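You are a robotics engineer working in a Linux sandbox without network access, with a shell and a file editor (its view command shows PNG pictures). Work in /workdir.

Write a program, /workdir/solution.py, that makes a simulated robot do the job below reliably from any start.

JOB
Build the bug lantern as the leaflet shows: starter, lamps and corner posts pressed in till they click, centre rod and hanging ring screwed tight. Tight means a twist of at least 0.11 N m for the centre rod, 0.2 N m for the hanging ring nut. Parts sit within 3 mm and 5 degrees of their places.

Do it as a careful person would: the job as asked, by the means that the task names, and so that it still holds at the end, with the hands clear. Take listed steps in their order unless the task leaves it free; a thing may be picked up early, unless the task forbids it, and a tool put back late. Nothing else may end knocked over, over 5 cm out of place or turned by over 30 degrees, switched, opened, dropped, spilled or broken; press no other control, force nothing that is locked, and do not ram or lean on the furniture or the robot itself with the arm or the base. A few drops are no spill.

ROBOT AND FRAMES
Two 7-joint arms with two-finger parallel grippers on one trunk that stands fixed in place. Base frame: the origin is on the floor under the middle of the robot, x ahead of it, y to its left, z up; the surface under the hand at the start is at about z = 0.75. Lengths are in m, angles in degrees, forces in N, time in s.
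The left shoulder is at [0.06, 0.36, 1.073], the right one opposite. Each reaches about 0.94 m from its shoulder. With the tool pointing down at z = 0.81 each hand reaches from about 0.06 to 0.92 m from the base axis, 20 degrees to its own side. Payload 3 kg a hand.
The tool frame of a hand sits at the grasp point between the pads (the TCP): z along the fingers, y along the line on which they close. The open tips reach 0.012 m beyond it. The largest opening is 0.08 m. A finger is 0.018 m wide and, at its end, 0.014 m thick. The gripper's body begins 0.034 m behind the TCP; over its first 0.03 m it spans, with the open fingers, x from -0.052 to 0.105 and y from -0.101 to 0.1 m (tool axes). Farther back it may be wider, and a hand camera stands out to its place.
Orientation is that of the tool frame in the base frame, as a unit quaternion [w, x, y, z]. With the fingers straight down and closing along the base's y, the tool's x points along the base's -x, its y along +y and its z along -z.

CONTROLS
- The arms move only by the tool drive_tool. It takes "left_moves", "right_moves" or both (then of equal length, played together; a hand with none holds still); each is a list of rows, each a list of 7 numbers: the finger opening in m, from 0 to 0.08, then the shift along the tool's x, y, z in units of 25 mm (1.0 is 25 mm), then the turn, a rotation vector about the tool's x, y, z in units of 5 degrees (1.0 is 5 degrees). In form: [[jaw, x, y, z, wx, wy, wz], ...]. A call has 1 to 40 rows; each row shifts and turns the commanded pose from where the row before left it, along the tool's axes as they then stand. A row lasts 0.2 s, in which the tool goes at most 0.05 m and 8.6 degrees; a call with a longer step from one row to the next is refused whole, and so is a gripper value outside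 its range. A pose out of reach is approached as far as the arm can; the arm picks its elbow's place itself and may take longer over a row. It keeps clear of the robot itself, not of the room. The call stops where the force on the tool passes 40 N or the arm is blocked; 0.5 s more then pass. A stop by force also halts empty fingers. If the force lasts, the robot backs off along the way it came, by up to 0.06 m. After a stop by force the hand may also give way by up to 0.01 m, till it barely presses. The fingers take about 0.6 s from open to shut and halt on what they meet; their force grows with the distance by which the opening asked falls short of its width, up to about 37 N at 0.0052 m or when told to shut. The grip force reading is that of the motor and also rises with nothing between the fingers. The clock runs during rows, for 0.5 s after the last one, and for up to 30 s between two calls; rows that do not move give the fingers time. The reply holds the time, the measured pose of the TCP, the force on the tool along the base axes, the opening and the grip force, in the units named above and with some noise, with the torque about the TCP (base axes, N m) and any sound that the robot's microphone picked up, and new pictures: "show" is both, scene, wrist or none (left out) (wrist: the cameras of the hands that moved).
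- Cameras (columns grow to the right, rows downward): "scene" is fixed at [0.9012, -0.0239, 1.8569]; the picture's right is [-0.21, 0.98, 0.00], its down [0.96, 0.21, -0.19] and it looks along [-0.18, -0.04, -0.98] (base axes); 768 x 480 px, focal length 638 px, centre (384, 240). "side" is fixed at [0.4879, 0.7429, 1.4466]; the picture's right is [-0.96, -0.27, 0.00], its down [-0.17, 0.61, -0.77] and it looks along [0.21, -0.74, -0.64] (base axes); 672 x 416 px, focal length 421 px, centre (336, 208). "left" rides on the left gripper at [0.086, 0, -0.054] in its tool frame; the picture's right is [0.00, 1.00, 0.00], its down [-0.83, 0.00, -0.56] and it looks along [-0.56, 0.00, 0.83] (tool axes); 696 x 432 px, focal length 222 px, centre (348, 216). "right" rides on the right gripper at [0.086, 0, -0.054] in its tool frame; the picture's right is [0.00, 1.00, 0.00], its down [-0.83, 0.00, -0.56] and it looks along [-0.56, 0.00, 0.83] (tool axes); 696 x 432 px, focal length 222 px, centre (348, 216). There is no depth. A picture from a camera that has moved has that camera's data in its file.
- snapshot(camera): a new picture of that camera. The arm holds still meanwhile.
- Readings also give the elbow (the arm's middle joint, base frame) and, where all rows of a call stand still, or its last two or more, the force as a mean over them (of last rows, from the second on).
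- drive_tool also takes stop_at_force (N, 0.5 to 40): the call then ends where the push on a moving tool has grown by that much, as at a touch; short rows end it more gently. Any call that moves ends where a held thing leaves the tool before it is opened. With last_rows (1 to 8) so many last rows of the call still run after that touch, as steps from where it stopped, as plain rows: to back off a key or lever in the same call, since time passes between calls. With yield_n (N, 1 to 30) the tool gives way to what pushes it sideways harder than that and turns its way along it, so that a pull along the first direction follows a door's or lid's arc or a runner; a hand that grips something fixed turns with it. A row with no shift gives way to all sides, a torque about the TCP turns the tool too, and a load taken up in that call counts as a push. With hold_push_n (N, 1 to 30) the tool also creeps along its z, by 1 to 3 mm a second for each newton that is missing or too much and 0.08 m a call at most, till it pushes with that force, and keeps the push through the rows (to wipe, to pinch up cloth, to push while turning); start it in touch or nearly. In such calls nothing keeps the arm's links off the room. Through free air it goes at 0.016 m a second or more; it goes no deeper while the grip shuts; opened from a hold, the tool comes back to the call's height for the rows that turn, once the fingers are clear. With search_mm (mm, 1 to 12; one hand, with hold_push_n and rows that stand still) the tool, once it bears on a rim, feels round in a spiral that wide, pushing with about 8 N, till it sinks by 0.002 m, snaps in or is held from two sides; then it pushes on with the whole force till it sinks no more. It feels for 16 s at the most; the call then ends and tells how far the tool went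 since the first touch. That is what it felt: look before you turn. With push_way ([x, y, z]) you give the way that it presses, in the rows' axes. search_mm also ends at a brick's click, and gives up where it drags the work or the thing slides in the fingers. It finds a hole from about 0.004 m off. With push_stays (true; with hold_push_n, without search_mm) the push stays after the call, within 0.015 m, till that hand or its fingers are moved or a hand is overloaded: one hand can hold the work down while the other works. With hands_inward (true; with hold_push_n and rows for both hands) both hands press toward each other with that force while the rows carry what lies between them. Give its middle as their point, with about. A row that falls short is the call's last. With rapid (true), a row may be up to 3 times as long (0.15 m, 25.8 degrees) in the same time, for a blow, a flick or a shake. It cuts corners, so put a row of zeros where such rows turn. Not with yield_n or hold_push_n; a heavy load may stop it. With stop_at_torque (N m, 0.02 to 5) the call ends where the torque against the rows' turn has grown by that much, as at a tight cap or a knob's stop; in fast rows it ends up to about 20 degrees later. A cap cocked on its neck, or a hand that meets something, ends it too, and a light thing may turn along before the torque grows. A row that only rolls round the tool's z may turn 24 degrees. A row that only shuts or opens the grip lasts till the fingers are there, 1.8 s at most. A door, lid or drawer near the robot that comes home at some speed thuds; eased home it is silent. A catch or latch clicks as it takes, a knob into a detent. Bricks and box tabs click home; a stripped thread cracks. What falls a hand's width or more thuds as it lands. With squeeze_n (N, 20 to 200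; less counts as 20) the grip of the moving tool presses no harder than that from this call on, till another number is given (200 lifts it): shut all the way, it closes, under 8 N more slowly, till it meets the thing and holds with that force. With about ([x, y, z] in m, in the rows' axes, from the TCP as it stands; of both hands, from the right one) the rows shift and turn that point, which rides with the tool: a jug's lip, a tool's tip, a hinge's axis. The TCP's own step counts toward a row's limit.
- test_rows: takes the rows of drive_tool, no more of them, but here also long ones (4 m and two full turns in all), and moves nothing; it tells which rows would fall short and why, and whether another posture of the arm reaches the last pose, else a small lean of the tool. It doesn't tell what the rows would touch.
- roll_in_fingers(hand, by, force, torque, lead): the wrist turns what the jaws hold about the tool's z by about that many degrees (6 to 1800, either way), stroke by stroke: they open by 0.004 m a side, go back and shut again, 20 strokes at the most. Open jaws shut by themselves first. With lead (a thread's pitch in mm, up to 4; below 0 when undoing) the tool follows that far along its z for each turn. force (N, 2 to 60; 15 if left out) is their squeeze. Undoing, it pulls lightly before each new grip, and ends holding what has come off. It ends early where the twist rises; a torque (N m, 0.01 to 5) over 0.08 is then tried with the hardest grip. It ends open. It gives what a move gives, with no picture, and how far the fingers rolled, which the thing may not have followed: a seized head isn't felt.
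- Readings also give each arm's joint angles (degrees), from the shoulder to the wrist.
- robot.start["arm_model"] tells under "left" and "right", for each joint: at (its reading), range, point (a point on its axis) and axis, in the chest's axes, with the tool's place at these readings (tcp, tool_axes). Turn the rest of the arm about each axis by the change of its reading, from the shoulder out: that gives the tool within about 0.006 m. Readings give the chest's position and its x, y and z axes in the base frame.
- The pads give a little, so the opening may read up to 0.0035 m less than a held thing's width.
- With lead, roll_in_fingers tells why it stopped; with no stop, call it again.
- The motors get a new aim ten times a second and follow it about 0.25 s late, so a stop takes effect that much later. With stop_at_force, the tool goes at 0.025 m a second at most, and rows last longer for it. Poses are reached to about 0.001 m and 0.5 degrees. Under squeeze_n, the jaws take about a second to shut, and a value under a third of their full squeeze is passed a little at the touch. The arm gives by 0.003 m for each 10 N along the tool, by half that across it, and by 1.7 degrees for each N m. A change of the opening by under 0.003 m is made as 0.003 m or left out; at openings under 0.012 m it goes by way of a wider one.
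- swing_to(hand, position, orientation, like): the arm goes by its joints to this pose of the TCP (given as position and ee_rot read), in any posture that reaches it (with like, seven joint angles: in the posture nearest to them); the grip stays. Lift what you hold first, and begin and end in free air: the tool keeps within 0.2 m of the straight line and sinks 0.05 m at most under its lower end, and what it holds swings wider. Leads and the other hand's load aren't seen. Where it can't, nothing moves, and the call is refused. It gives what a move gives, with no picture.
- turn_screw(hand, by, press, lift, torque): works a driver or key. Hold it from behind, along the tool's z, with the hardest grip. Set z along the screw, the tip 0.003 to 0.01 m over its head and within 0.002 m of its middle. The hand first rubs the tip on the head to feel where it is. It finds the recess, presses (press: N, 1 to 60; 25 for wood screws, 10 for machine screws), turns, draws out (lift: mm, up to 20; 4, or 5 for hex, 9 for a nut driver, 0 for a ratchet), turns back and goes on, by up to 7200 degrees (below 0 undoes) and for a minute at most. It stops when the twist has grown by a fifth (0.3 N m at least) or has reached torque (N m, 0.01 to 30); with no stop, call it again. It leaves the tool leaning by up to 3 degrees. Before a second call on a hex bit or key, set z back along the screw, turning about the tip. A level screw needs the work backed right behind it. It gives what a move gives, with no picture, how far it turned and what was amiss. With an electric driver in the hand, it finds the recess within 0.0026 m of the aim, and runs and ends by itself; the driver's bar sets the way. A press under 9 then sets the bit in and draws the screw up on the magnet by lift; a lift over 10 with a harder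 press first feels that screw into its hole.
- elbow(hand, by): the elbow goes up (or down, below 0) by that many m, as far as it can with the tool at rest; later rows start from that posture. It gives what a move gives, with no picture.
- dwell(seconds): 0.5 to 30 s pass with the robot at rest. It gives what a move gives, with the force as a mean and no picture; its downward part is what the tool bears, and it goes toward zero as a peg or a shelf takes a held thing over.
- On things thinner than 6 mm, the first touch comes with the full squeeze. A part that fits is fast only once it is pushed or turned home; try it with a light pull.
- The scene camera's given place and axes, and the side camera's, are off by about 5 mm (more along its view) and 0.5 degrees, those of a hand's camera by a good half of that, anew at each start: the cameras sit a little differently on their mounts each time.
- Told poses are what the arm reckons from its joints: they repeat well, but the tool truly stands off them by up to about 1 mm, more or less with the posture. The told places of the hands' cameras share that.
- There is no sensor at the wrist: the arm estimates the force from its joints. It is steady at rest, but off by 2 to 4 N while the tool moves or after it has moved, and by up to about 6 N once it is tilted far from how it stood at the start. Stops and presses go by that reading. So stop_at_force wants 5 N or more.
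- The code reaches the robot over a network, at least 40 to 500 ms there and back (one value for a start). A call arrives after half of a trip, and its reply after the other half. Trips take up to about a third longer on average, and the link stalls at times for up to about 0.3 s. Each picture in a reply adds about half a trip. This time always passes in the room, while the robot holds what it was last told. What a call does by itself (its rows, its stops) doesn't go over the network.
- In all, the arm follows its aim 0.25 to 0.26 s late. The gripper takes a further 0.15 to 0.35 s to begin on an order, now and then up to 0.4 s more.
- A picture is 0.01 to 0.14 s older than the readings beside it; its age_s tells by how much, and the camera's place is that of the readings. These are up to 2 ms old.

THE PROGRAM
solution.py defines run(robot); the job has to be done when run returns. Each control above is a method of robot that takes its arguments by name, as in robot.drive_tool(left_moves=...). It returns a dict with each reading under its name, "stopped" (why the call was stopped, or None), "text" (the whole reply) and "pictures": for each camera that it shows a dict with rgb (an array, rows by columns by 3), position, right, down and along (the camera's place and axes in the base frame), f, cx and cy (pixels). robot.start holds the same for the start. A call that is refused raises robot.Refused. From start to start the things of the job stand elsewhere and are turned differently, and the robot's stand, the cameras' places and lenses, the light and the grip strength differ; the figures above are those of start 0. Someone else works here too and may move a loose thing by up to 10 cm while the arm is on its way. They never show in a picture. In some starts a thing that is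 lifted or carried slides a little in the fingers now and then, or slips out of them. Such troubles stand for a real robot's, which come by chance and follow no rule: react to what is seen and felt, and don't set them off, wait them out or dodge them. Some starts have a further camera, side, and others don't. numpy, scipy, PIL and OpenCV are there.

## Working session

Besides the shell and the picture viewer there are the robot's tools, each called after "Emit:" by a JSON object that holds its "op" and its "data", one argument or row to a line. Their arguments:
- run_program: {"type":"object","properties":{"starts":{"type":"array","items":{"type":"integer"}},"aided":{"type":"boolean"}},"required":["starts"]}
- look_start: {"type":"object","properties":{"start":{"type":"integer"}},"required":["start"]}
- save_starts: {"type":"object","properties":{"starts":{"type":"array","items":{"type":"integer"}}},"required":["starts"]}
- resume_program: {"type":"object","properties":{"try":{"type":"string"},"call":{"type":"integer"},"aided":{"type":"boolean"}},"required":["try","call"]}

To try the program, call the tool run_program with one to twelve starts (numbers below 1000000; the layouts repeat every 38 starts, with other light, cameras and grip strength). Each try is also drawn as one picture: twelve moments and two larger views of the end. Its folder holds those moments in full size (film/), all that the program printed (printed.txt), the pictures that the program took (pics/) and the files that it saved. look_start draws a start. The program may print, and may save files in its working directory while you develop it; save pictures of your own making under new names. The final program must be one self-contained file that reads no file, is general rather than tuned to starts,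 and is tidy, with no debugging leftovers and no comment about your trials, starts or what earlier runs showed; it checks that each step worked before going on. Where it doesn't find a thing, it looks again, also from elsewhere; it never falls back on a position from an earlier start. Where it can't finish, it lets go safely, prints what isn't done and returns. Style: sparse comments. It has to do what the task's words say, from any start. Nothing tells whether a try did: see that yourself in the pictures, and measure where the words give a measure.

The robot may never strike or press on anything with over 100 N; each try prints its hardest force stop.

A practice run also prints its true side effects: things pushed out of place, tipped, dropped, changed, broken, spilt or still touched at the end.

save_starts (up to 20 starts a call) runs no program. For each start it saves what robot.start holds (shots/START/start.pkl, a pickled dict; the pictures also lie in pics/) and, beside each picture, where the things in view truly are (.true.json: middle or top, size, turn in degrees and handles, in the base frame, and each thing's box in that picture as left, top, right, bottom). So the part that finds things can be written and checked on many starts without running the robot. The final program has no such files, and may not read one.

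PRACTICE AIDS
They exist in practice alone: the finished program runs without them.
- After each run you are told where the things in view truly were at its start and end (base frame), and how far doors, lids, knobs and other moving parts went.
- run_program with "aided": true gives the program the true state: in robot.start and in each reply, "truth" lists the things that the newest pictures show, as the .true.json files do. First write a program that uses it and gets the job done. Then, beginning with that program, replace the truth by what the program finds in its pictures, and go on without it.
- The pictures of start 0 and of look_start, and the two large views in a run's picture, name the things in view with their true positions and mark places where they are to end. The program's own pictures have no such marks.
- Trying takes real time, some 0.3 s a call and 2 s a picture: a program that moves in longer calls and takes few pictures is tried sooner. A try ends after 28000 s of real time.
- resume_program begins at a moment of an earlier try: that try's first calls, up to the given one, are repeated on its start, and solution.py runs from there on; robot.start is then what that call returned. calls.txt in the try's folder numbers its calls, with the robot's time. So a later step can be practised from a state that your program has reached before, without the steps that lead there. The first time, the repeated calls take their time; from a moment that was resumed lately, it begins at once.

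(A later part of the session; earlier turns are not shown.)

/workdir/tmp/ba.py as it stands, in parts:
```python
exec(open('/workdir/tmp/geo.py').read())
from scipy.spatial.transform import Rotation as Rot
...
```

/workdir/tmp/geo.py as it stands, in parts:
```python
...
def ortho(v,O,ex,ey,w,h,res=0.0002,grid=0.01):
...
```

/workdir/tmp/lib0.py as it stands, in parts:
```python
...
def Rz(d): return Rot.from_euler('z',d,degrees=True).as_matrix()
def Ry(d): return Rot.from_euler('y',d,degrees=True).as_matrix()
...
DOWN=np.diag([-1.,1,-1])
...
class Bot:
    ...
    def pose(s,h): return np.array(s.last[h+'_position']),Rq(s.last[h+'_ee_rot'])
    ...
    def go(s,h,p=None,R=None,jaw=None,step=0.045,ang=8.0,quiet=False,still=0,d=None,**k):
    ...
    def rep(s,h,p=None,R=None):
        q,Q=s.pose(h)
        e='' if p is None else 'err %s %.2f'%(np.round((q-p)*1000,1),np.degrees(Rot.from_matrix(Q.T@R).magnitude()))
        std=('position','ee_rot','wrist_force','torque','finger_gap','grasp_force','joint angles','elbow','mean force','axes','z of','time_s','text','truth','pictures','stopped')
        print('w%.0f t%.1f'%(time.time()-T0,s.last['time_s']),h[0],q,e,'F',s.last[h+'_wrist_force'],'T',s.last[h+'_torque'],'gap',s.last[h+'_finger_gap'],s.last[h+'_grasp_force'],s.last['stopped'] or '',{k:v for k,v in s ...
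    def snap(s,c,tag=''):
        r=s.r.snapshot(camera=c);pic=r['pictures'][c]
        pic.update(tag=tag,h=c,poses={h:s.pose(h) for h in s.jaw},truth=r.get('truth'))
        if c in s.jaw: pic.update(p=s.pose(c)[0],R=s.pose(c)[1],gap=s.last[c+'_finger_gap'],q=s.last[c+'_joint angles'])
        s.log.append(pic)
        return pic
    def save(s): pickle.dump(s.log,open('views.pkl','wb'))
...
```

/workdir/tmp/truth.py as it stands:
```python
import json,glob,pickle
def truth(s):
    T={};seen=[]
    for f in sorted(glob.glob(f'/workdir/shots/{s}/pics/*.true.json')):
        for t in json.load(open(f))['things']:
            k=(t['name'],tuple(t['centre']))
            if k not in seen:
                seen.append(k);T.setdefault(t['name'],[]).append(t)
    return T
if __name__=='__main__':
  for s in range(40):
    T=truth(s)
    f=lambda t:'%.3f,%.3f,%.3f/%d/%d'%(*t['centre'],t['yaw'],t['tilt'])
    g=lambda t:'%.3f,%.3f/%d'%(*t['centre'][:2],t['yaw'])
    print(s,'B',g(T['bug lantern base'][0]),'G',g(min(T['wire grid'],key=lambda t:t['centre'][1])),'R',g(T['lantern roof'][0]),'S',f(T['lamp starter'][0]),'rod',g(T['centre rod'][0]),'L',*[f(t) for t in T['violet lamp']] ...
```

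View /workdir/tmp/a.jpg

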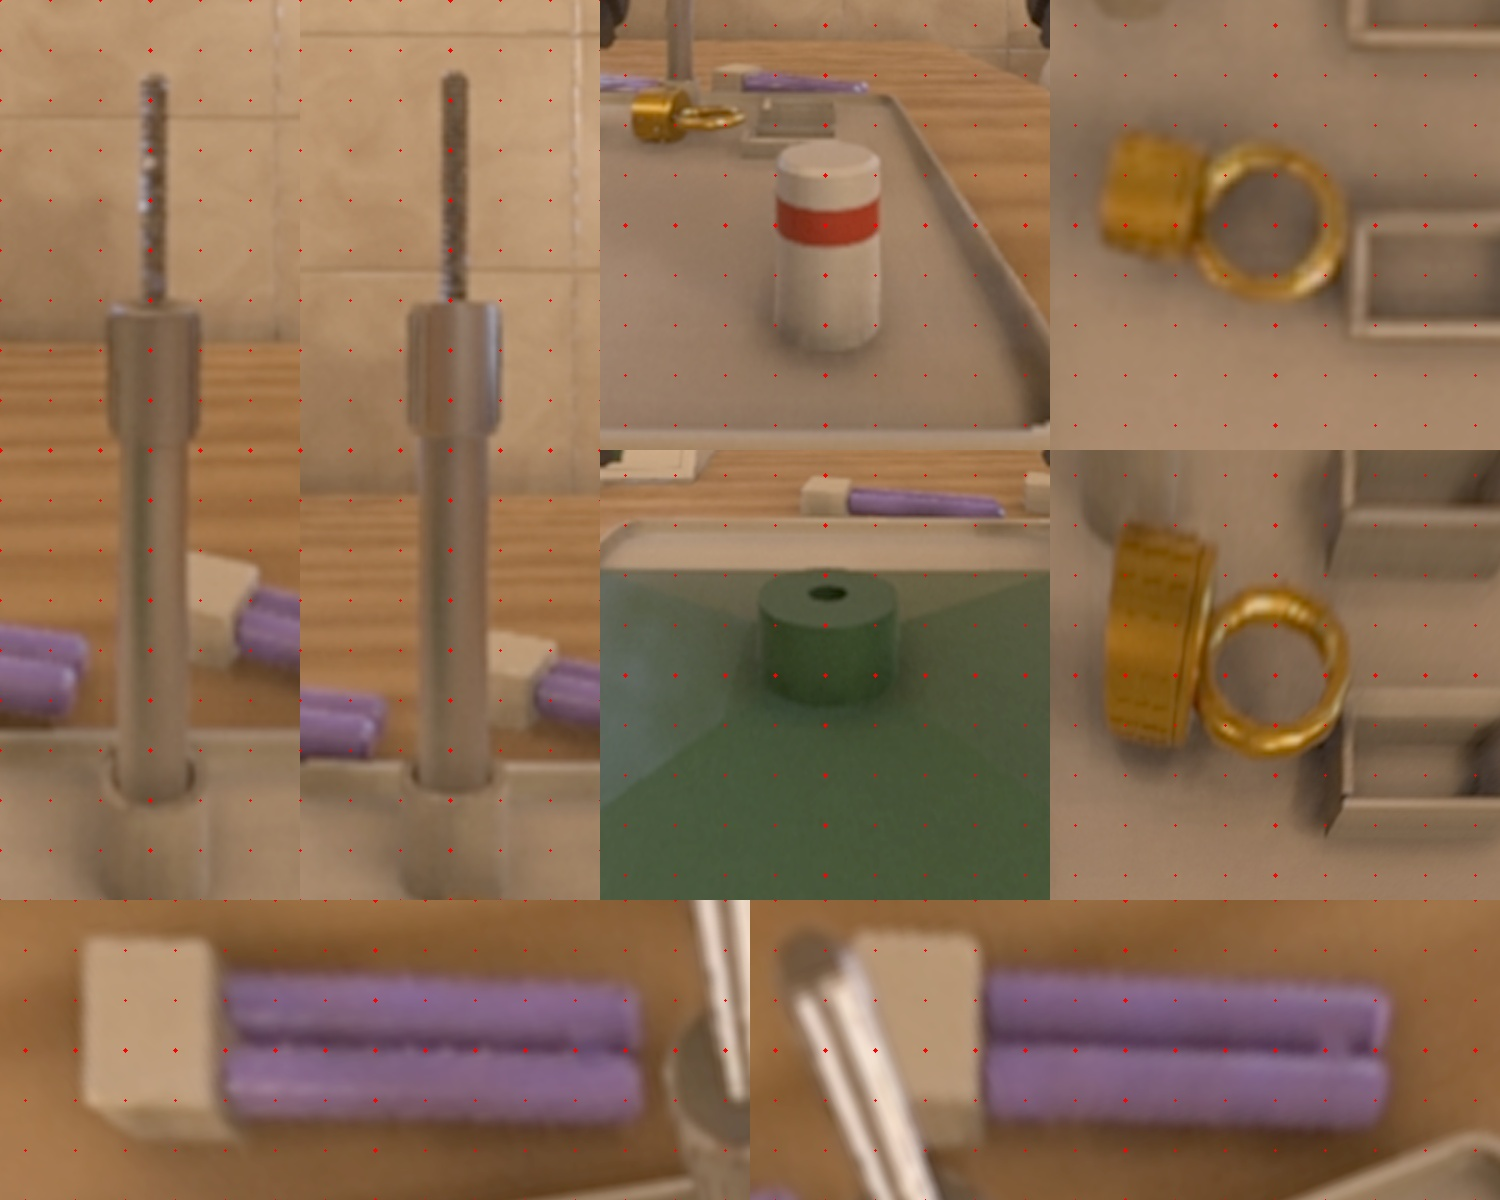

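```bash
cd /workdir; python3 - <<'E'
exec(open('/workdir/tmp/geo.py').read())
import sys;sys.path.insert(0,'/workdir/tmp')
from truth import truth
ims=[]
for s in range(38):
    P=pickle.load(open(f'/workdir/shots/{s}/start.pkl','rb'))['pictures'];T=truth(s)
    r=T['centre rod'][0]['centre'];c=[r[0]-0.03,r[1]-0.0,0.765]
    best=None
    for k in ('right',):
        im=ortho(P[k],c,[0,-1,0],[1,0,0],0.18,0.2,0.0015,0)
    cv2.putText(im,str(s),(3,18),0,0.6,(0,255,255),2);ims.append(im)
while len(ims)%8: ims.append(ims[0]*0)
cv2.imwrite('/workdir/tmp/a.jpg',np.vstack([np.hstack(ims[i:i+8]) for i in range(0,40,8)]),[1,93])
E
```

```text
(no output)
```

View /workdir/tmp/a.jpg

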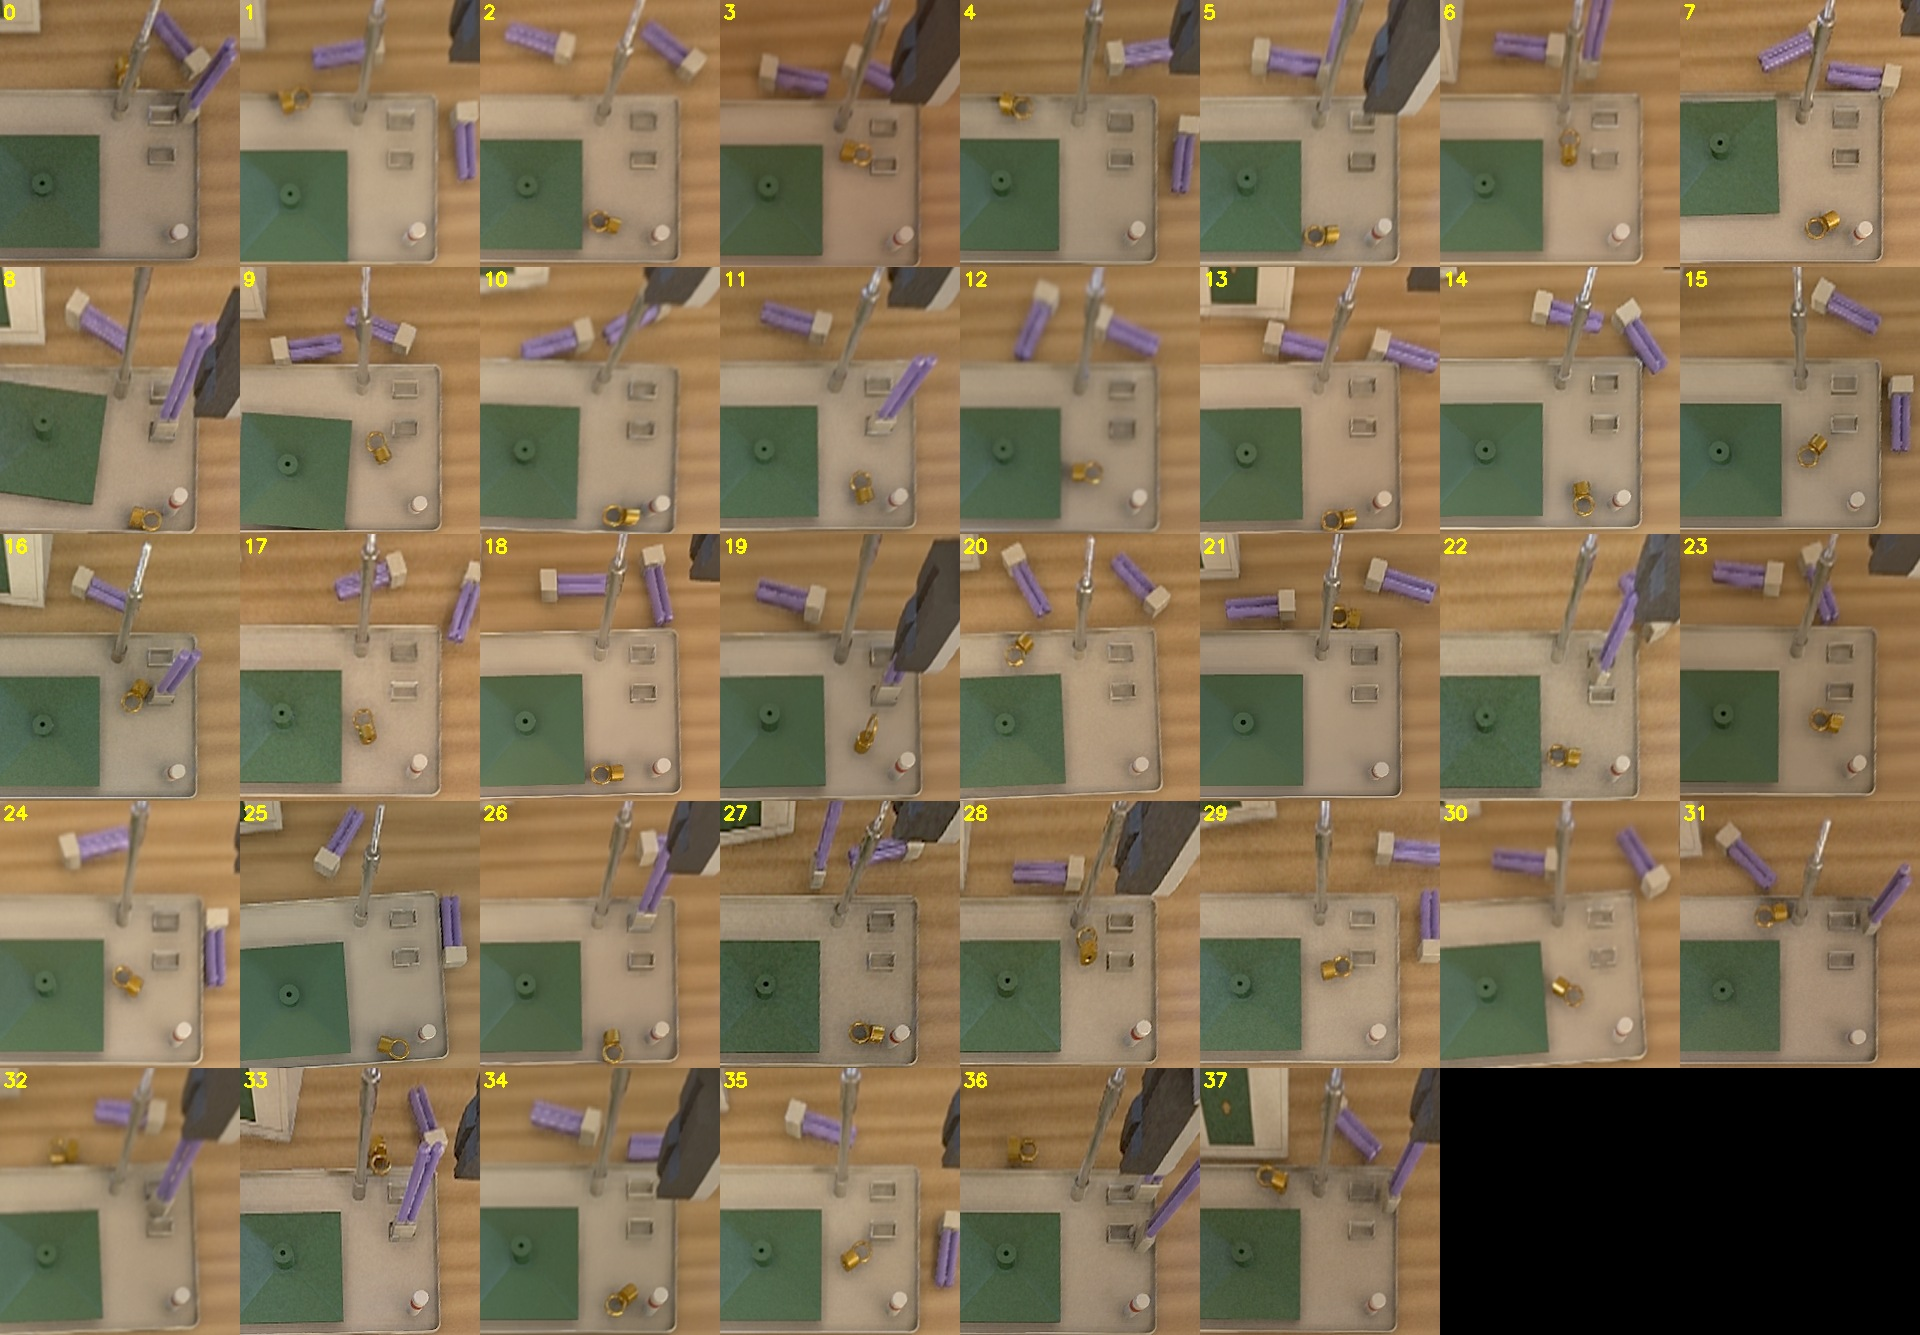

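Emit:
{"op": "save_starts", "data": {
  "starts": [41,79,117,155,193,231]
}}

```text
shots/41: start.pkl, pics/000_scene.true.json, pics/000_right.true.json, pics/000_left.true.json, pics/000_side.true.json
shots/79: start.pkl, pics/000_scene.true.json, pics/000_right.true.json, pics/000_left.true.json, pics/000_side.true.json
shots/117: start.pkl, pics/000_scene.true.json, pics/000_right.true.json, pics/000_left.true.json, pics/000_side.true.json
shots/155: start.pkl, pics/000_scene.true.json, pics/000_right.true.json, pics/000_left.true.json, pics/000_side.true.json
shots/193: start.pkl, pics/000_scene.true.json, pics/000_right.true.json, pics/000_left.true.json, pics/000_side.true.json
shots/231: start.pkl, pics/000_scene.true.json, pics/000_right.true.json, pics/000_left.true.json, pics/000_side.true.json
```

```bash
cd /workdir; python3 - <<'E'
import pickle,sys
sys.path.insert(0,'tmp')
from truth import truth
for s in (3,41,79,117,155,193,231):
    d=pickle.load(open(f'shots/{s}/start.pkl','rb'));print(s,d['left_position'],d['right_position'],'side' in d['pictures'],truth(s)['bug lantern base'][0]['centre'])
E
```

```text
3 [0.5065, 0.3293, 1.0217] [0.5327, -0.1478, 1.0377] True [0.693, 0.056, 0.773]
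41 [0.52, 0.2331, 1.0835] [0.6641, -0.1686, 1.0577] True [0.693, 0.056, 0.773]
79 [0.556, 0.3315, 1.0638] [0.6237, -0.1358, 1.0591] True [0.693, 0.056, 0.773]
117 [0.3386, 0.6739, 1.0062] [0.5675, -0.1271, 1.0671] True [0.693, 0.056, 0.773]
155 [0.3387, 0.6738, 1.0253] [0.5706, -0.1554, 1.0285] True [0.693, 0.056, 0.773]
193 [0.5116, 0.3036, 1.0266] [0.6186, -0.1838, 1.026] True [0.693, 0.056, 0.773]
231 [0.529, 0.2808, 1.0844] [0.5747, -0.1639, 1.071] True [0.693, 0.056, 0.773]
```

```bash
cd /workdir; cat >> tmp/lib0.py <<'E'
import builtins
LOG=open('log.txt','w')
def print(*a,**k): builtins.print(*a,**k,file=LOG,flush=True)
E
sed -i "s/{k:v for k,v in s.last.items() if not k.endswith(std)} or '')/{k:v for k,v in s.last.items() if not k.endswith(std) and not k.startswith('stopped')} or '')/" tmp/lib0.py
cat tmp/lib0.py tmp/kin.py > solution.py; cat >> solution.py <<'E'
YAW=-91.3;B=np.array([0.6928,0.0555,0.75])
def W(x,y,z): return B+Rz(YAW)@np.array([x,y,z])/1000
RB=Rz(YAW+90)@DOWN
def call(b,h,name,**k):
    b.last=getattr(b.r,name)(hand=h,**k);print(name,k);b.rep(h);b.cmd[h]=b.pose(h)
def tr(b,n): print([(t['centre'],t['yaw'],t['tilt']) for t in b.truth(n)])
def steps(b,h,n,dz=0.001,fmax=36):
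    for i in range(n):
        b.go(h,d=[0,0,-dz],still=1)
        if b.last['stopped'] or abs(b.last[h+'_wrist_force'][2])>fmax: break
def watch(b,h):
    s=1 if h=='left' else -1
    b.go(h,[0.62,0.056+s*0.23,1.05],DOWN,quiet=True)
    b.go(h,[0.68,0.056+s*0.21,0.97 if s>0 else 1.0],Rz(-90*s)@Ry(-20)@DOWN,quiet=True)
def rod(b):
    h='right';watch(b,'left')
    b.go(h,[0.805,-0.275,1.0],DOWN,jaw=0.03);b.go(h,[0.805,-0.275,0.90],still=2);b.snap(h)
    b.go(h,[0.805,-0.275,0.865],stop_at_force=6);b.snap(h)
    b.go(h,[0.805,-0.275,max(0.884,b.pose(h)[0][2]+0.004)],still=1);z0=b.pose(h)[0][2]-0.754
    b.go(h,jaw=0,still=2);b.snap(h)
    b.go(h,d=[0,0,0.08]);b.go(h,[*B[:2],0.81+z0],still=3);b.snap(h);b.snap('left');tr(b,'centre rod')
    b.go(h,[*B[:2],0.77+z0],stop_at_force=6);b.snap(h);b.snap('left');tr(b,'centre rod');print('z0',z0)
    b.go(h,still=10,hold_push_n=8,search_mm=4);b.snap('left');tr(b,'centre rod')
    for i in range(4):
        call(b,h,'roll_in_fingers',by=360 if i==0 else 1080,lead=1.0,torque=0.14,force=20);b.snap('left');tr(b,'centre rod');tr(b,'bug lantern base')
        if 'twist' in b.last['text'] and i>1: break
    b.go(h,jaw=0,still=2)
    for i in range(5): b.go(h,R=Rz(-8)@b.cmd[h][1],still=2)
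    b.go(h,d=[0,0,0.004],still=2);b.snap('left');tr(b,'centre rod');tr(b,'bug lantern base')
def starter(b):
    h='right';watch(b,'left')
    b.go(h,[0.62,-0.355,0.95],DOWN,jaw=0.04);b.go(h,[0.62,-0.355,0.786],still=2)
    b.go(h,jaw=0,still=2);b.snap(h)
    b.go(h,d=[0,0,0.1]);p=W(0,-48,0);b.go(h,[*p[:2],0.88]);b.go(h,[*p[:2],0.828],still=3);b.snap(h)
    steps(b,h,3,0.003,10);steps(b,h,22);b.snap(h);b.snap('left');tr(b,'lamp starter')
    b.go(h,d=[0,0,0.003],still=2);b.go(h,d=[0,0,0.003],still=2);b.go(h,d=[0,0,0.003],still=2);tr(b,'lamp starter');tr(b,'bug lantern base')
    b.go(h,jaw=0.03,still=1);b.go(h,d=[0,0,0.1]);b.snap(h);tr(b,'lamp starter')
def post(b):
    h='left';watch(b,'right')
    for y,(cx,cy) in ((0.21,(-65,65)),(0.29,(-65,-65))):
        b.go(h,[0.795,y,0.98],DOWN,jaw=0.04);b.go(h,[0.795,y,0.862],still=2)
        b.go(h,jaw=0,still=2);b.snap(h)
        b.go(h,d=[0,0,0.13],still=1);p=W(cx,cy,0);b.go(h,[*p[:2],0.99],RB);b.go(h,[*p[:2],0.91],still=3);b.snap(h);b.snap('right');tr(b,'corner post')
        if y==0.21: steps(b,h,5,0.003,10);steps(b,h,20)
        else:
            b.go(h,d=[0,0,-0.035],stop_at_force=6);b.go(h,still=10,hold_push_n=30,search_mm=3)
        b.snap('right');tr(b,'corner post');tr(b,'bug lantern base')
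        b.go(h,jaw=0.035,still=1);b.go(h,d=[0,0,0.1])
    b.go(h,[0.668,0.308,0.98],DOWN,jaw=0.03);b.go(h,[0.668,0.308,0.85],still=2)
    b.go(h,jaw=0,still=2);b.snap(h)
    b.go(h,d=[0,0,0.16]);p=W(-65,0,0);b.go(h,[*p[:2],1.01],RB);b.go(h,[*p[:2],0.996],still=3);b.snap(h);b.snap('right');tr(b,'guard panel')
    b.go(h,d=[0,0,-0.12],stop_at_force=6);b.snap(h);b.snap('right')
    if b.pose(h)[0][2]>0.95:
        b.go(h,still=10,hold_push_n=8,search_mm=3);b.snap(h);b.snap('right');b.go(h,[*b.cmd[h][0][:2],0.875],stop_at_force=8)
    tr(b,'guard panel');b.go(h,jaw=0.02,still=1);b.go(h,d=[0,0,0.1]);b.snap(h);tr(b,'guard panel')
def grid(b):
    h='left';watch(b,'right')
    b.go(h,[0.668,0.204,0.98],DOWN,jaw=0.03);b.go(h,[0.668,0.204,0.848],still=2)
    b.go(h,jaw=0,still=2);b.snap(h)
    b.go(h,d=[0,0,0.13]);p=W(0,28,0);b.go(h,[*p[:2],0.98],Rz(-90)@RB);b.go(h,[*p[:2],0.895],still=3);b.snap(h);b.snap('right');tr(b,'wire grid')
    steps(b,h,12,0.003,15);b.snap('right');tr(b,'wire grid')
    b.go(h,jaw=0.02,still=1);b.go(h,d=[0,0,0.1]);b.snap(h);tr(b,'wire grid')
def base(b):
    h='right'
    p=W(0,28,0);b.go(h,[*p[:2],0.95],Rz(90)@RB,jaw=0.03);b.go(h,[*p[:2],0.793],stop_at_force=8,still=2);b.go(h,jaw=0,still=2);b.snap(h)
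    b.go(h,d=[0,0,0.01],still=4);tr(b,'bug lantern base');b.go(h,d=[0,0,0.12],still=4);tr(b,'bug lantern base');b.snap(h)
    R=Rz(-90)@b.cmd[h][1];q=np.array([0.63,0.056,0])+Rz(-90)@(p-B)
    b.go(h,[q[0],q[1],b.cmd[h][0][2]],R,still=2);b.snap(h)
    b.go(h,d=[0,0,-0.115]);b.go(h,d=[0,0,-0.02],stop_at_force=8);b.go(h,jaw=0.03,still=1);b.go(h,d=[0,0,0.15]);b.snap('scene');tr(b,'bug lantern base')
def lamp(b):
    h='right'
    c=np.array([0.874,-0.203,0.75])+Rz(-99)@[-0.01,0,0]
    R=Rz(42)@Ry(-30)@DOWN;p=c+[0,0,0.0165]
    b.go(h,[0.7,-0.2,1.05],DOWN);b.go(h,p-0.2*R[:,2]+[0,0,0.05],R);b.go(h,p-0.1*R[:,2]);b.go(h,p-0.03*R[:,2],still=2);b.snap(h)
    b.go(h,p,stop_at_force=8,still=2);b.snap(h)
    for j in (0.06,0.05,0.04,0.03,0.0): b.go(h,jaw=j,still=1);tr(b,'violet lamp')
    b.snap(h);b.go(h,d=-0.05*R[:,2],still=2);b.snap(h);tr(b,'violet lamp')
    b.go(h,d=0.048*R[:,2],still=2);b.go(h,jaw=0.06,still=1);b.go(h,d=-0.15*R[:,2]);tr(b,'violet lamp')
def run(robot):
    b=Bot(robot)
    f={0.0373:rod,0.2331:starter,0.3315:post,0.6739:grid,0.3036:base,0.2808:lamp}.get(robot.start['left_position'][1],rod)
    print(f.__name__)
    try: f(b)
    finally: b.save()
E
```

```text
(no output)
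```

Emit:
{"op": "run_program", "data": {
  "starts": [3,41,79,117,193,231],
  "aided": true
}}

```text
start 3: the program ran to its end; ended at 258 s after 35 calls; force stops 0; side effects: bl rod is still touched; picture: runs/009_start3/film.png
truly, at the start (base frame, m): bug lantern base middle [0.693, 0.056, 0.773], turned -91.0 degrees; guard panel middle [0.668, 0.458, 0.806], turned 0.0 degrees; guard panel middle [0.668, 0.408, 0.806], turned 0.0 degrees; guard panel middle [0.668, 0.358, 0.806], turned 0.0 degrees; guard panel middle [0.668, 0.308, 0.806], turned 0.0 degrees; wire grid middle [0.668, 0.254, 0.804], turned 0.0 degrees; wire grid middle [0.668, 0.204, 0.804], turned 0.0 degrees; lantern roof middle [0.685, -0.162, 0.772], turned 0.0 degrees; corner post middle [0.795, 0.21, 0.814], turned 0.0 degrees; corner post middle [0.795, 0.29, 0.814], turned 0.0 degrees; corner post middle [0.795, 0.37, 0.814], turned 0.0 degrees; corner post middle [0.795, 0.45, 0.814], turned 0.0 degrees; violet lamp middle [0.874, -0.203, 0.758], turned -99.0 degrees; violet lamp middle [0.879, -0.329, 0.758], turned -112.0 degrees; lamp starter middle [0.62, -0.355, 0.771], turned 0.0 degrees; centre rod middle [0.805, -0.275, 0.834], turned 0.0 degrees
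truly, at the end (base frame, m): bug lantern base middle [0.693, 0.055, 0.773], turned -92.0 degrees; guard panel middle [0.668, 0.458, 0.806], turned 0.0 degrees; guard panel middle [0.668, 0.408, 0.806], turned 0.0 degrees; guard panel middle [0.668, 0.358, 0.806], turned 0.0 degrees; guard panel middle [0.668, 0.308, 0.806], turned 0.0 degrees; wire grid middle [0.668, 0.254, 0.804], turned 0.0 degrees; wire grid middle [0.668, 0.204, 0.804], turned 0.0 degrees; lantern roof middle [0.685, -0.162, 0.772], turned 0.0 degrees; corner post middle [0.795, 0.21, 0.814], turned 0.0 degrees; corner post middle [0.795, 0.29, 0.814], turned 0.0 degrees; corner post middle [0.795, 0.37, 0.814], turned 0.0 degrees; corner post middle [0.795, 0.45, 0.814], turned 0.0 degrees; violet lamp middle [0.874, -0.203, 0.758], turned -99.0 degrees; violet lamp middle [0.879, -0.329, 0.758], turned -112.0 degrees; lamp starter middle [0.62, -0.355, 0.771], turned 0.0 degrees; centre rod middle [0.693, 0.055, 0.86], turned 5.0 degrees

start 41: the program ran to its end; ended at 51 s after 43 calls; force stops 0; side effects: none; picture: runs/009_start41/film.png
truly, at the start (base frame, m): bug lantern base middle [0.693, 0.056, 0.773], turned -91.0 degrees; guard panel middle [0.668, 0.458, 0.806], turned 0.0 degrees; guard panel middle [0.668, 0.408, 0.806], turned 0.0 degrees; guard panel middle [0.668, 0.358, 0.806], turned 0.0 degrees; guard panel middle [0.668, 0.308, 0.806], turned 0.0 degrees; wire grid middle [0.668, 0.254, 0.804], turned 0.0 degrees; wire grid middle [0.668, 0.204, 0.804], turned 0.0 degrees; lantern roof middle [0.685, -0.162, 0.772], turned 0.0 degrees; corner post middle [0.795, 0.21, 0.814], turned 0.0 degrees; corner post middle [0.795, 0.29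, 0.814], turned 0.0 degrees; corner post middle [0.795, 0.37, 0.814], turned 0.0 degrees; corner post middle [0.795, 0.45, 0.814], turned 0.0 degrees; violet lamp middle [0.874, -0.203, 0.758], turned -99.0 degrees; violet lamp middle [0.88, -0.329, 0.758], turned -112.0 degrees; lamp starter middle [0.62, -0.355, 0.771], turned 0.0 degrees; centre rod middle [0.805, -0.275, 0.834], turned 0.0 degrees
truly, at the end (base frame, m): bug lantern base middle [0.693, 0.056, 0.773], turned -91.0 degrees; guard panel middle [0.668, 0.458, 0.806], turned 0.0 degrees; guard panel middle [0.668, 0.408, 0.806], turned 0.0 degrees; guard panel middle [0.668, 0.358, 0.806], turned 0.0 degrees; guard panel middle [0.668, 0.308, 0.806], turned 0.0 degrees; wire grid middle [0.668, 0.254, 0.804], turned 0.0 degrees; wire grid middle [0.668, 0.204, 0.804], turned 0.0 degrees; lantern roof middle [0.685, -0.162, 0.772], turned 0.0 degrees; corner post middle [0.795, 0.21, 0.814], turned 0.0 degrees; corner post middle [0.795, 0.29, 0.814], turned 0.0 degrees; corner post middle [0.795, 0.37, 0.814], turned 0.0 degrees; corner post middle [0.795, 0.45, 0.814], turned 0.0 degrees; violet lamp middle [0.874, -0.203, 0.758], turned -99.0 degrees; violet lamp middle [0.88, -0.329, 0.758], turned -112.0 degrees; lamp starter middle [0.645, 0.057, 0.797], turned 0.0 degrees; centre rod middle [0.805, -0.275, 0.834], turned 0.0 degrees

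start 79: the program ran to its end; ended at 95 s after 68 calls; force stops 0; side effects: none; picture: runs/009_start79/film.png
truly, at the start (base frame, m): bug lantern base middle [0.693, 0.056, 0.773], turned -91.0 degrees; guard panel middle [0.668, 0.458, 0.806], turned 0.0 degrees; guard panel middle [0.668, 0.408, 0.806], turned 0.0 degrees; guard panel middle [0.668, 0.358, 0.806], turned 0.0 degrees; guard panel middle [0.668, 0.308, 0.806], turned 0.0 degrees; wire grid middle [0.668, 0.254, 0.804], turned 0.0 degrees; wire grid middle [0.668, 0.204, 0.804], turned 0.0 degrees; lantern roof middle [0.685, -0.162, 0.772], turned 0.0 degrees; corner post middle [0.795, 0.21, 0.814], turned 0.0 degrees; corner post middle [0.795, 0.29, 0.814], turned 0.0 degrees; corner post middle [0.795, 0.37, 0.814], turned 0.0 degrees; corner post middle [0.795, 0.45, 0.814], turned 0.0 degrees; violet lamp middle [0.874, -0.203, 0.758], turned -99.0 degrees; violet lamp middle [0.879, -0.329, 0.758], turned -112.0 degrees; lamp starter middle [0.62, -0.355, 0.771], turned 0.0 degrees; centre rod middle [0.805, -0.275, 0.834], turned 0.0 degrees
truly, at the end (base frame, m): bug lantern base middle [0.693, 0.056, 0.773], turned -91.0 degrees; guard panel middle [0.666, 0.459, 0.806], turned 0.0 degrees; guard panel middle [0.667, 0.409, 0.806], turned 0.0 degrees; guard panel middle [0.667, 0.359, 0.806], turned 0.0 degrees; guard panel middle [0.695, 0.121, 0.846], turned -1.0 degrees; wire grid middle [0.668, 0.255, 0.804], turned 0.0 degrees; wire grid middle [0.668, 0.205, 0.804], turned 0.0 degrees; lantern roof middle [0.685, -0.162, 0.772], turned 0.0 degrees; corner post middle [0.76, 0.12, 0.841], turned -2.0 degrees; corner post middle [0.628, 0.123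, 0.841], turned -4.0 degrees; corner post middle [0.794, 0.372, 0.814], turned 0.0 degrees; corner post middle [0.793, 0.452, 0.814], turned 0.0 degrees; violet lamp middle [0.874, -0.203, 0.758], turned -99.0 degrees; violet lamp middle [0.879, -0.329, 0.758], turned -112.0 degrees; lamp starter middle [0.62, -0.355, 0.771], turned 0.0 degrees; centre rod middle [0.805, -0.275, 0.834], turned 0.0 degrees

start 117: the program ran to its end; ended at 38 s after 26 calls; force stops 0; side effects: none; picture: runs/009_start117/film.png
truly, at the start (base frame, m): bug lantern base middle [0.693, 0.056, 0.773], turned -91.0 degrees; guard panel middle [0.668, 0.458, 0.806], turned 0.0 degrees; guard panel middle [0.668, 0.408, 0.806], turned 0.0 degrees; guard panel middle [0.668, 0.358, 0.806], turned 0.0 degrees; guard panel middle [0.668, 0.308, 0.806], turned 0.0 degrees; wire grid middle [0.668, 0.254, 0.804], turned 0.0 degrees; wire grid middle [0.668, 0.204, 0.804], turned 0.0 degrees; lantern roof middle [0.685, -0.162, 0.772], turned 0.0 degrees; corner post middle [0.795, 0.21, 0.814], turned 0.0 degrees; corner post middle [0.795, 0.29, 0.814], turned 0.0 degrees; corner post middle [0.795, 0.37, 0.814], turned 0.0 degrees; corner post middle [0.795, 0.45, 0.814], turned 0.0 degrees; violet lamp middle [0.874, -0.203, 0.758], turned -99.0 degrees; violet lamp middle [0.879, -0.329, 0.758], turned -112.0 degrees; lamp starter middle [0.62, -0.355, 0.771], turned 0.0 degrees; centre rod middle [0.805, -0.275, 0.834], turned 0.0 degrees
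truly, at the end (base frame, m): bug lantern base middle [0.693, 0.056, 0.773], turned -91.0 degrees; guard panel middle [0.668, 0.458, 0.806], turned 0.0 degrees; guard panel middle [0.668, 0.408, 0.806], turned 0.0 degrees; guard panel middle [0.668, 0.358, 0.806], turned 0.0 degrees; guard panel middle [0.668, 0.308, 0.806], turned 0.0 degrees; wire grid middle [0.668, 0.254, 0.804], turned 0.0 degrees; wire grid middle [0.722, 0.055, 0.83], turned -91.0 degrees; lantern roof middle [0.685, -0.162, 0.772], turned 0.0 degrees; corner post middle [0.795, 0.21, 0.814], turned 0.0 degrees; corner post middle [0.795, 0.29, 0.814], turned 0.0 degrees; corner post middle [0.795, 0.37, 0.814], turned 0.0 degrees; corner post middle [0.795, 0.45, 0.814], turned 0.0 degrees; violet lamp middle [0.874, -0.203, 0.758], turned -99.0 degrees; violet lamp middle [0.879, -0.329, 0.758], turned -112.0 degrees; lamp starter middle [0.62, -0.355, 0.771], turned 0.0 degrees; centre rod middle [0.805, -0.275, 0.834], turned 0.0 degrees

start 193: the program ran to its end; ended at 26 s after 14 calls; force stops 1, the hardest at 40 N; side effects: none; picture: runs/009_start193/film.png
truly, at the start (base frame, m): bug lantern base middle [0.693, 0.056, 0.773], turned -91.0 degrees; guard panel middle [0.668, 0.458, 0.806], turned 0.0 degrees; guard panel middle [0.668, 0.408, 0.806], turned 0.0 degrees; guard panel middle [0.668, 0.358, 0.806], turned 0.0 degrees; guard panel middle [0.668, 0.308, 0.806], turned 0.0 degrees; wire grid middle [0.668, 0.254, 0.804], turned 0.0 degrees; wire grid middle [0.668, 0.204, 0.804], turned 0.0 degrees; lantern roof middle [0.685, -0.162, 0.772], turned 0.0 degrees; corner post middle [0.795, 0.21, 0.814], turned 0.0 degrees; corner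 post middle [0.795, 0.29, 0.814], turned 0.0 degrees; corner post middle [0.795, 0.37, 0.814], turned 0.0 degrees; corner post middle [0.795, 0.45, 0.814], turned 0.0 degrees; violet lamp middle [0.874, -0.203, 0.758], turned -99.0 degrees; violet lamp middle [0.88, -0.329, 0.758], turned -112.0 degrees; lamp starter middle [0.62, -0.355, 0.771], turned 0.0 degrees; centre rod middle [0.805, -0.275, 0.834], turned 0.0 degrees
truly, at the end (base frame, m): bug lantern base middle [0.694, 0.056, 0.773], turned -91.0 degrees; guard panel middle [0.668, 0.458, 0.806], turned 0.0 degrees; guard panel middle [0.668, 0.408, 0.806], turned 0.0 degrees; guard panel middle [0.668, 0.358, 0.806], turned 0.0 degrees; guard panel middle [0.668, 0.308, 0.806], turned 0.0 degrees; wire grid middle [0.668, 0.254, 0.804], turned 0.0 degrees; wire grid middle [0.668, 0.204, 0.804], turned 0.0 degrees; lantern roof middle [0.685, -0.162, 0.772], turned 0.0 degrees; corner post middle [0.795, 0.21, 0.814], turned 0.0 degrees; corner post middle [0.795, 0.29, 0.814], turned 0.0 degrees; corner post middle [0.795, 0.37, 0.814], turned 0.0 degrees; corner post middle [0.795, 0.45, 0.814], turned 0.0 degrees; violet lamp middle [0.874, -0.203, 0.758], turned -99.0 degrees; violet lamp middle [0.88, -0.329, 0.758], turned -112.0 degrees; lamp starter middle [0.62, -0.355, 0.771], turned 0.0 degrees; centre rod middle [0.805, -0.275, 0.834], turned 0.0 degrees

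start 231: the program ran to its end; ended at 24 s after 18 calls; force stops 1, the hardest at 40 N; side effects: none; picture: runs/009_start231/film.png
truly, at the start (base frame, m): bug lantern base middle [0.693, 0.056, 0.773], turned -91.0 degrees; guard panel middle [0.668, 0.458, 0.806], turned 0.0 degrees; guard panel middle [0.668, 0.408, 0.806], turned 0.0 degrees; guard panel middle [0.668, 0.358, 0.806], turned 0.0 degrees; guard panel middle [0.668, 0.308, 0.806], turned 0.0 degrees; wire grid middle [0.668, 0.254, 0.804], turned 0.0 degrees; wire grid middle [0.668, 0.204, 0.804], turned 0.0 degrees; lantern roof middle [0.685, -0.162, 0.772], turned 0.0 degrees; corner post middle [0.795, 0.21, 0.814], turned 0.0 degrees; corner post middle [0.795, 0.29, 0.814], turned 0.0 degrees; corner post middle [0.795, 0.37, 0.814], turned 0.0 degrees; corner post middle [0.795, 0.45, 0.814], turned 0.0 degrees; violet lamp middle [0.874, -0.203, 0.758], turned -99.0 degrees; violet lamp middle [0.879, -0.329, 0.758], turned -112.0 degrees; lamp starter middle [0.62, -0.355, 0.771], turned 0.0 degrees; centre rod middle [0.805, -0.275, 0.834], turned 0.0 degrees
truly, at the end (base frame, m): bug lantern base middle [0.693, 0.056, 0.773], turned -91.0 degrees; guard panel middle [0.668, 0.458, 0.806], turned 0.0 degrees; guard panel middle [0.668, 0.408, 0.806], turned 0.0 degrees; guard panel middle [0.668, 0.358, 0.806], turned 0.0 degrees; guard panel middle [0.668, 0.308, 0.806], turned 0.0 degrees; wire grid middle [0.668, 0.254, 0.804], turned 0.0 degrees; wire grid middle [0.668, 0.204, 0.804], turned 0.0 degrees; lantern roof middle [0.685, -0.162, 0.772], turned 0.0 degrees; corner post middle [0.795, 0.21, 0.814], turned 0.0 degrees; corner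 post middle [0.795, 0.29, 0.814], turned 0.0 degrees; corner post middle [0.795, 0.37, 0.814], turned 0.0 degrees; corner post middle [0.795, 0.45, 0.814], turned 0.0 degrees; violet lamp middle [0.874, -0.203, 0.758], turned -99.0 degrees; violet lamp middle [0.879, -0.329, 0.758], turned -112.0 degrees; lamp starter middle [0.62, -0.355, 0.771], turned 0.0 degrees; centre rod middle [0.805, -0.275, 0.834], turned 0.0 degrees
```

```bash
cd /workdir; cat runs/008_start3/log.txt runs/008_start41/log.txt | cut -c1-420
```

```text
cat: runs/008_start3/log.txt: No such file or directory
cat: runs/008_start41/log.txt: No such file or directory
```

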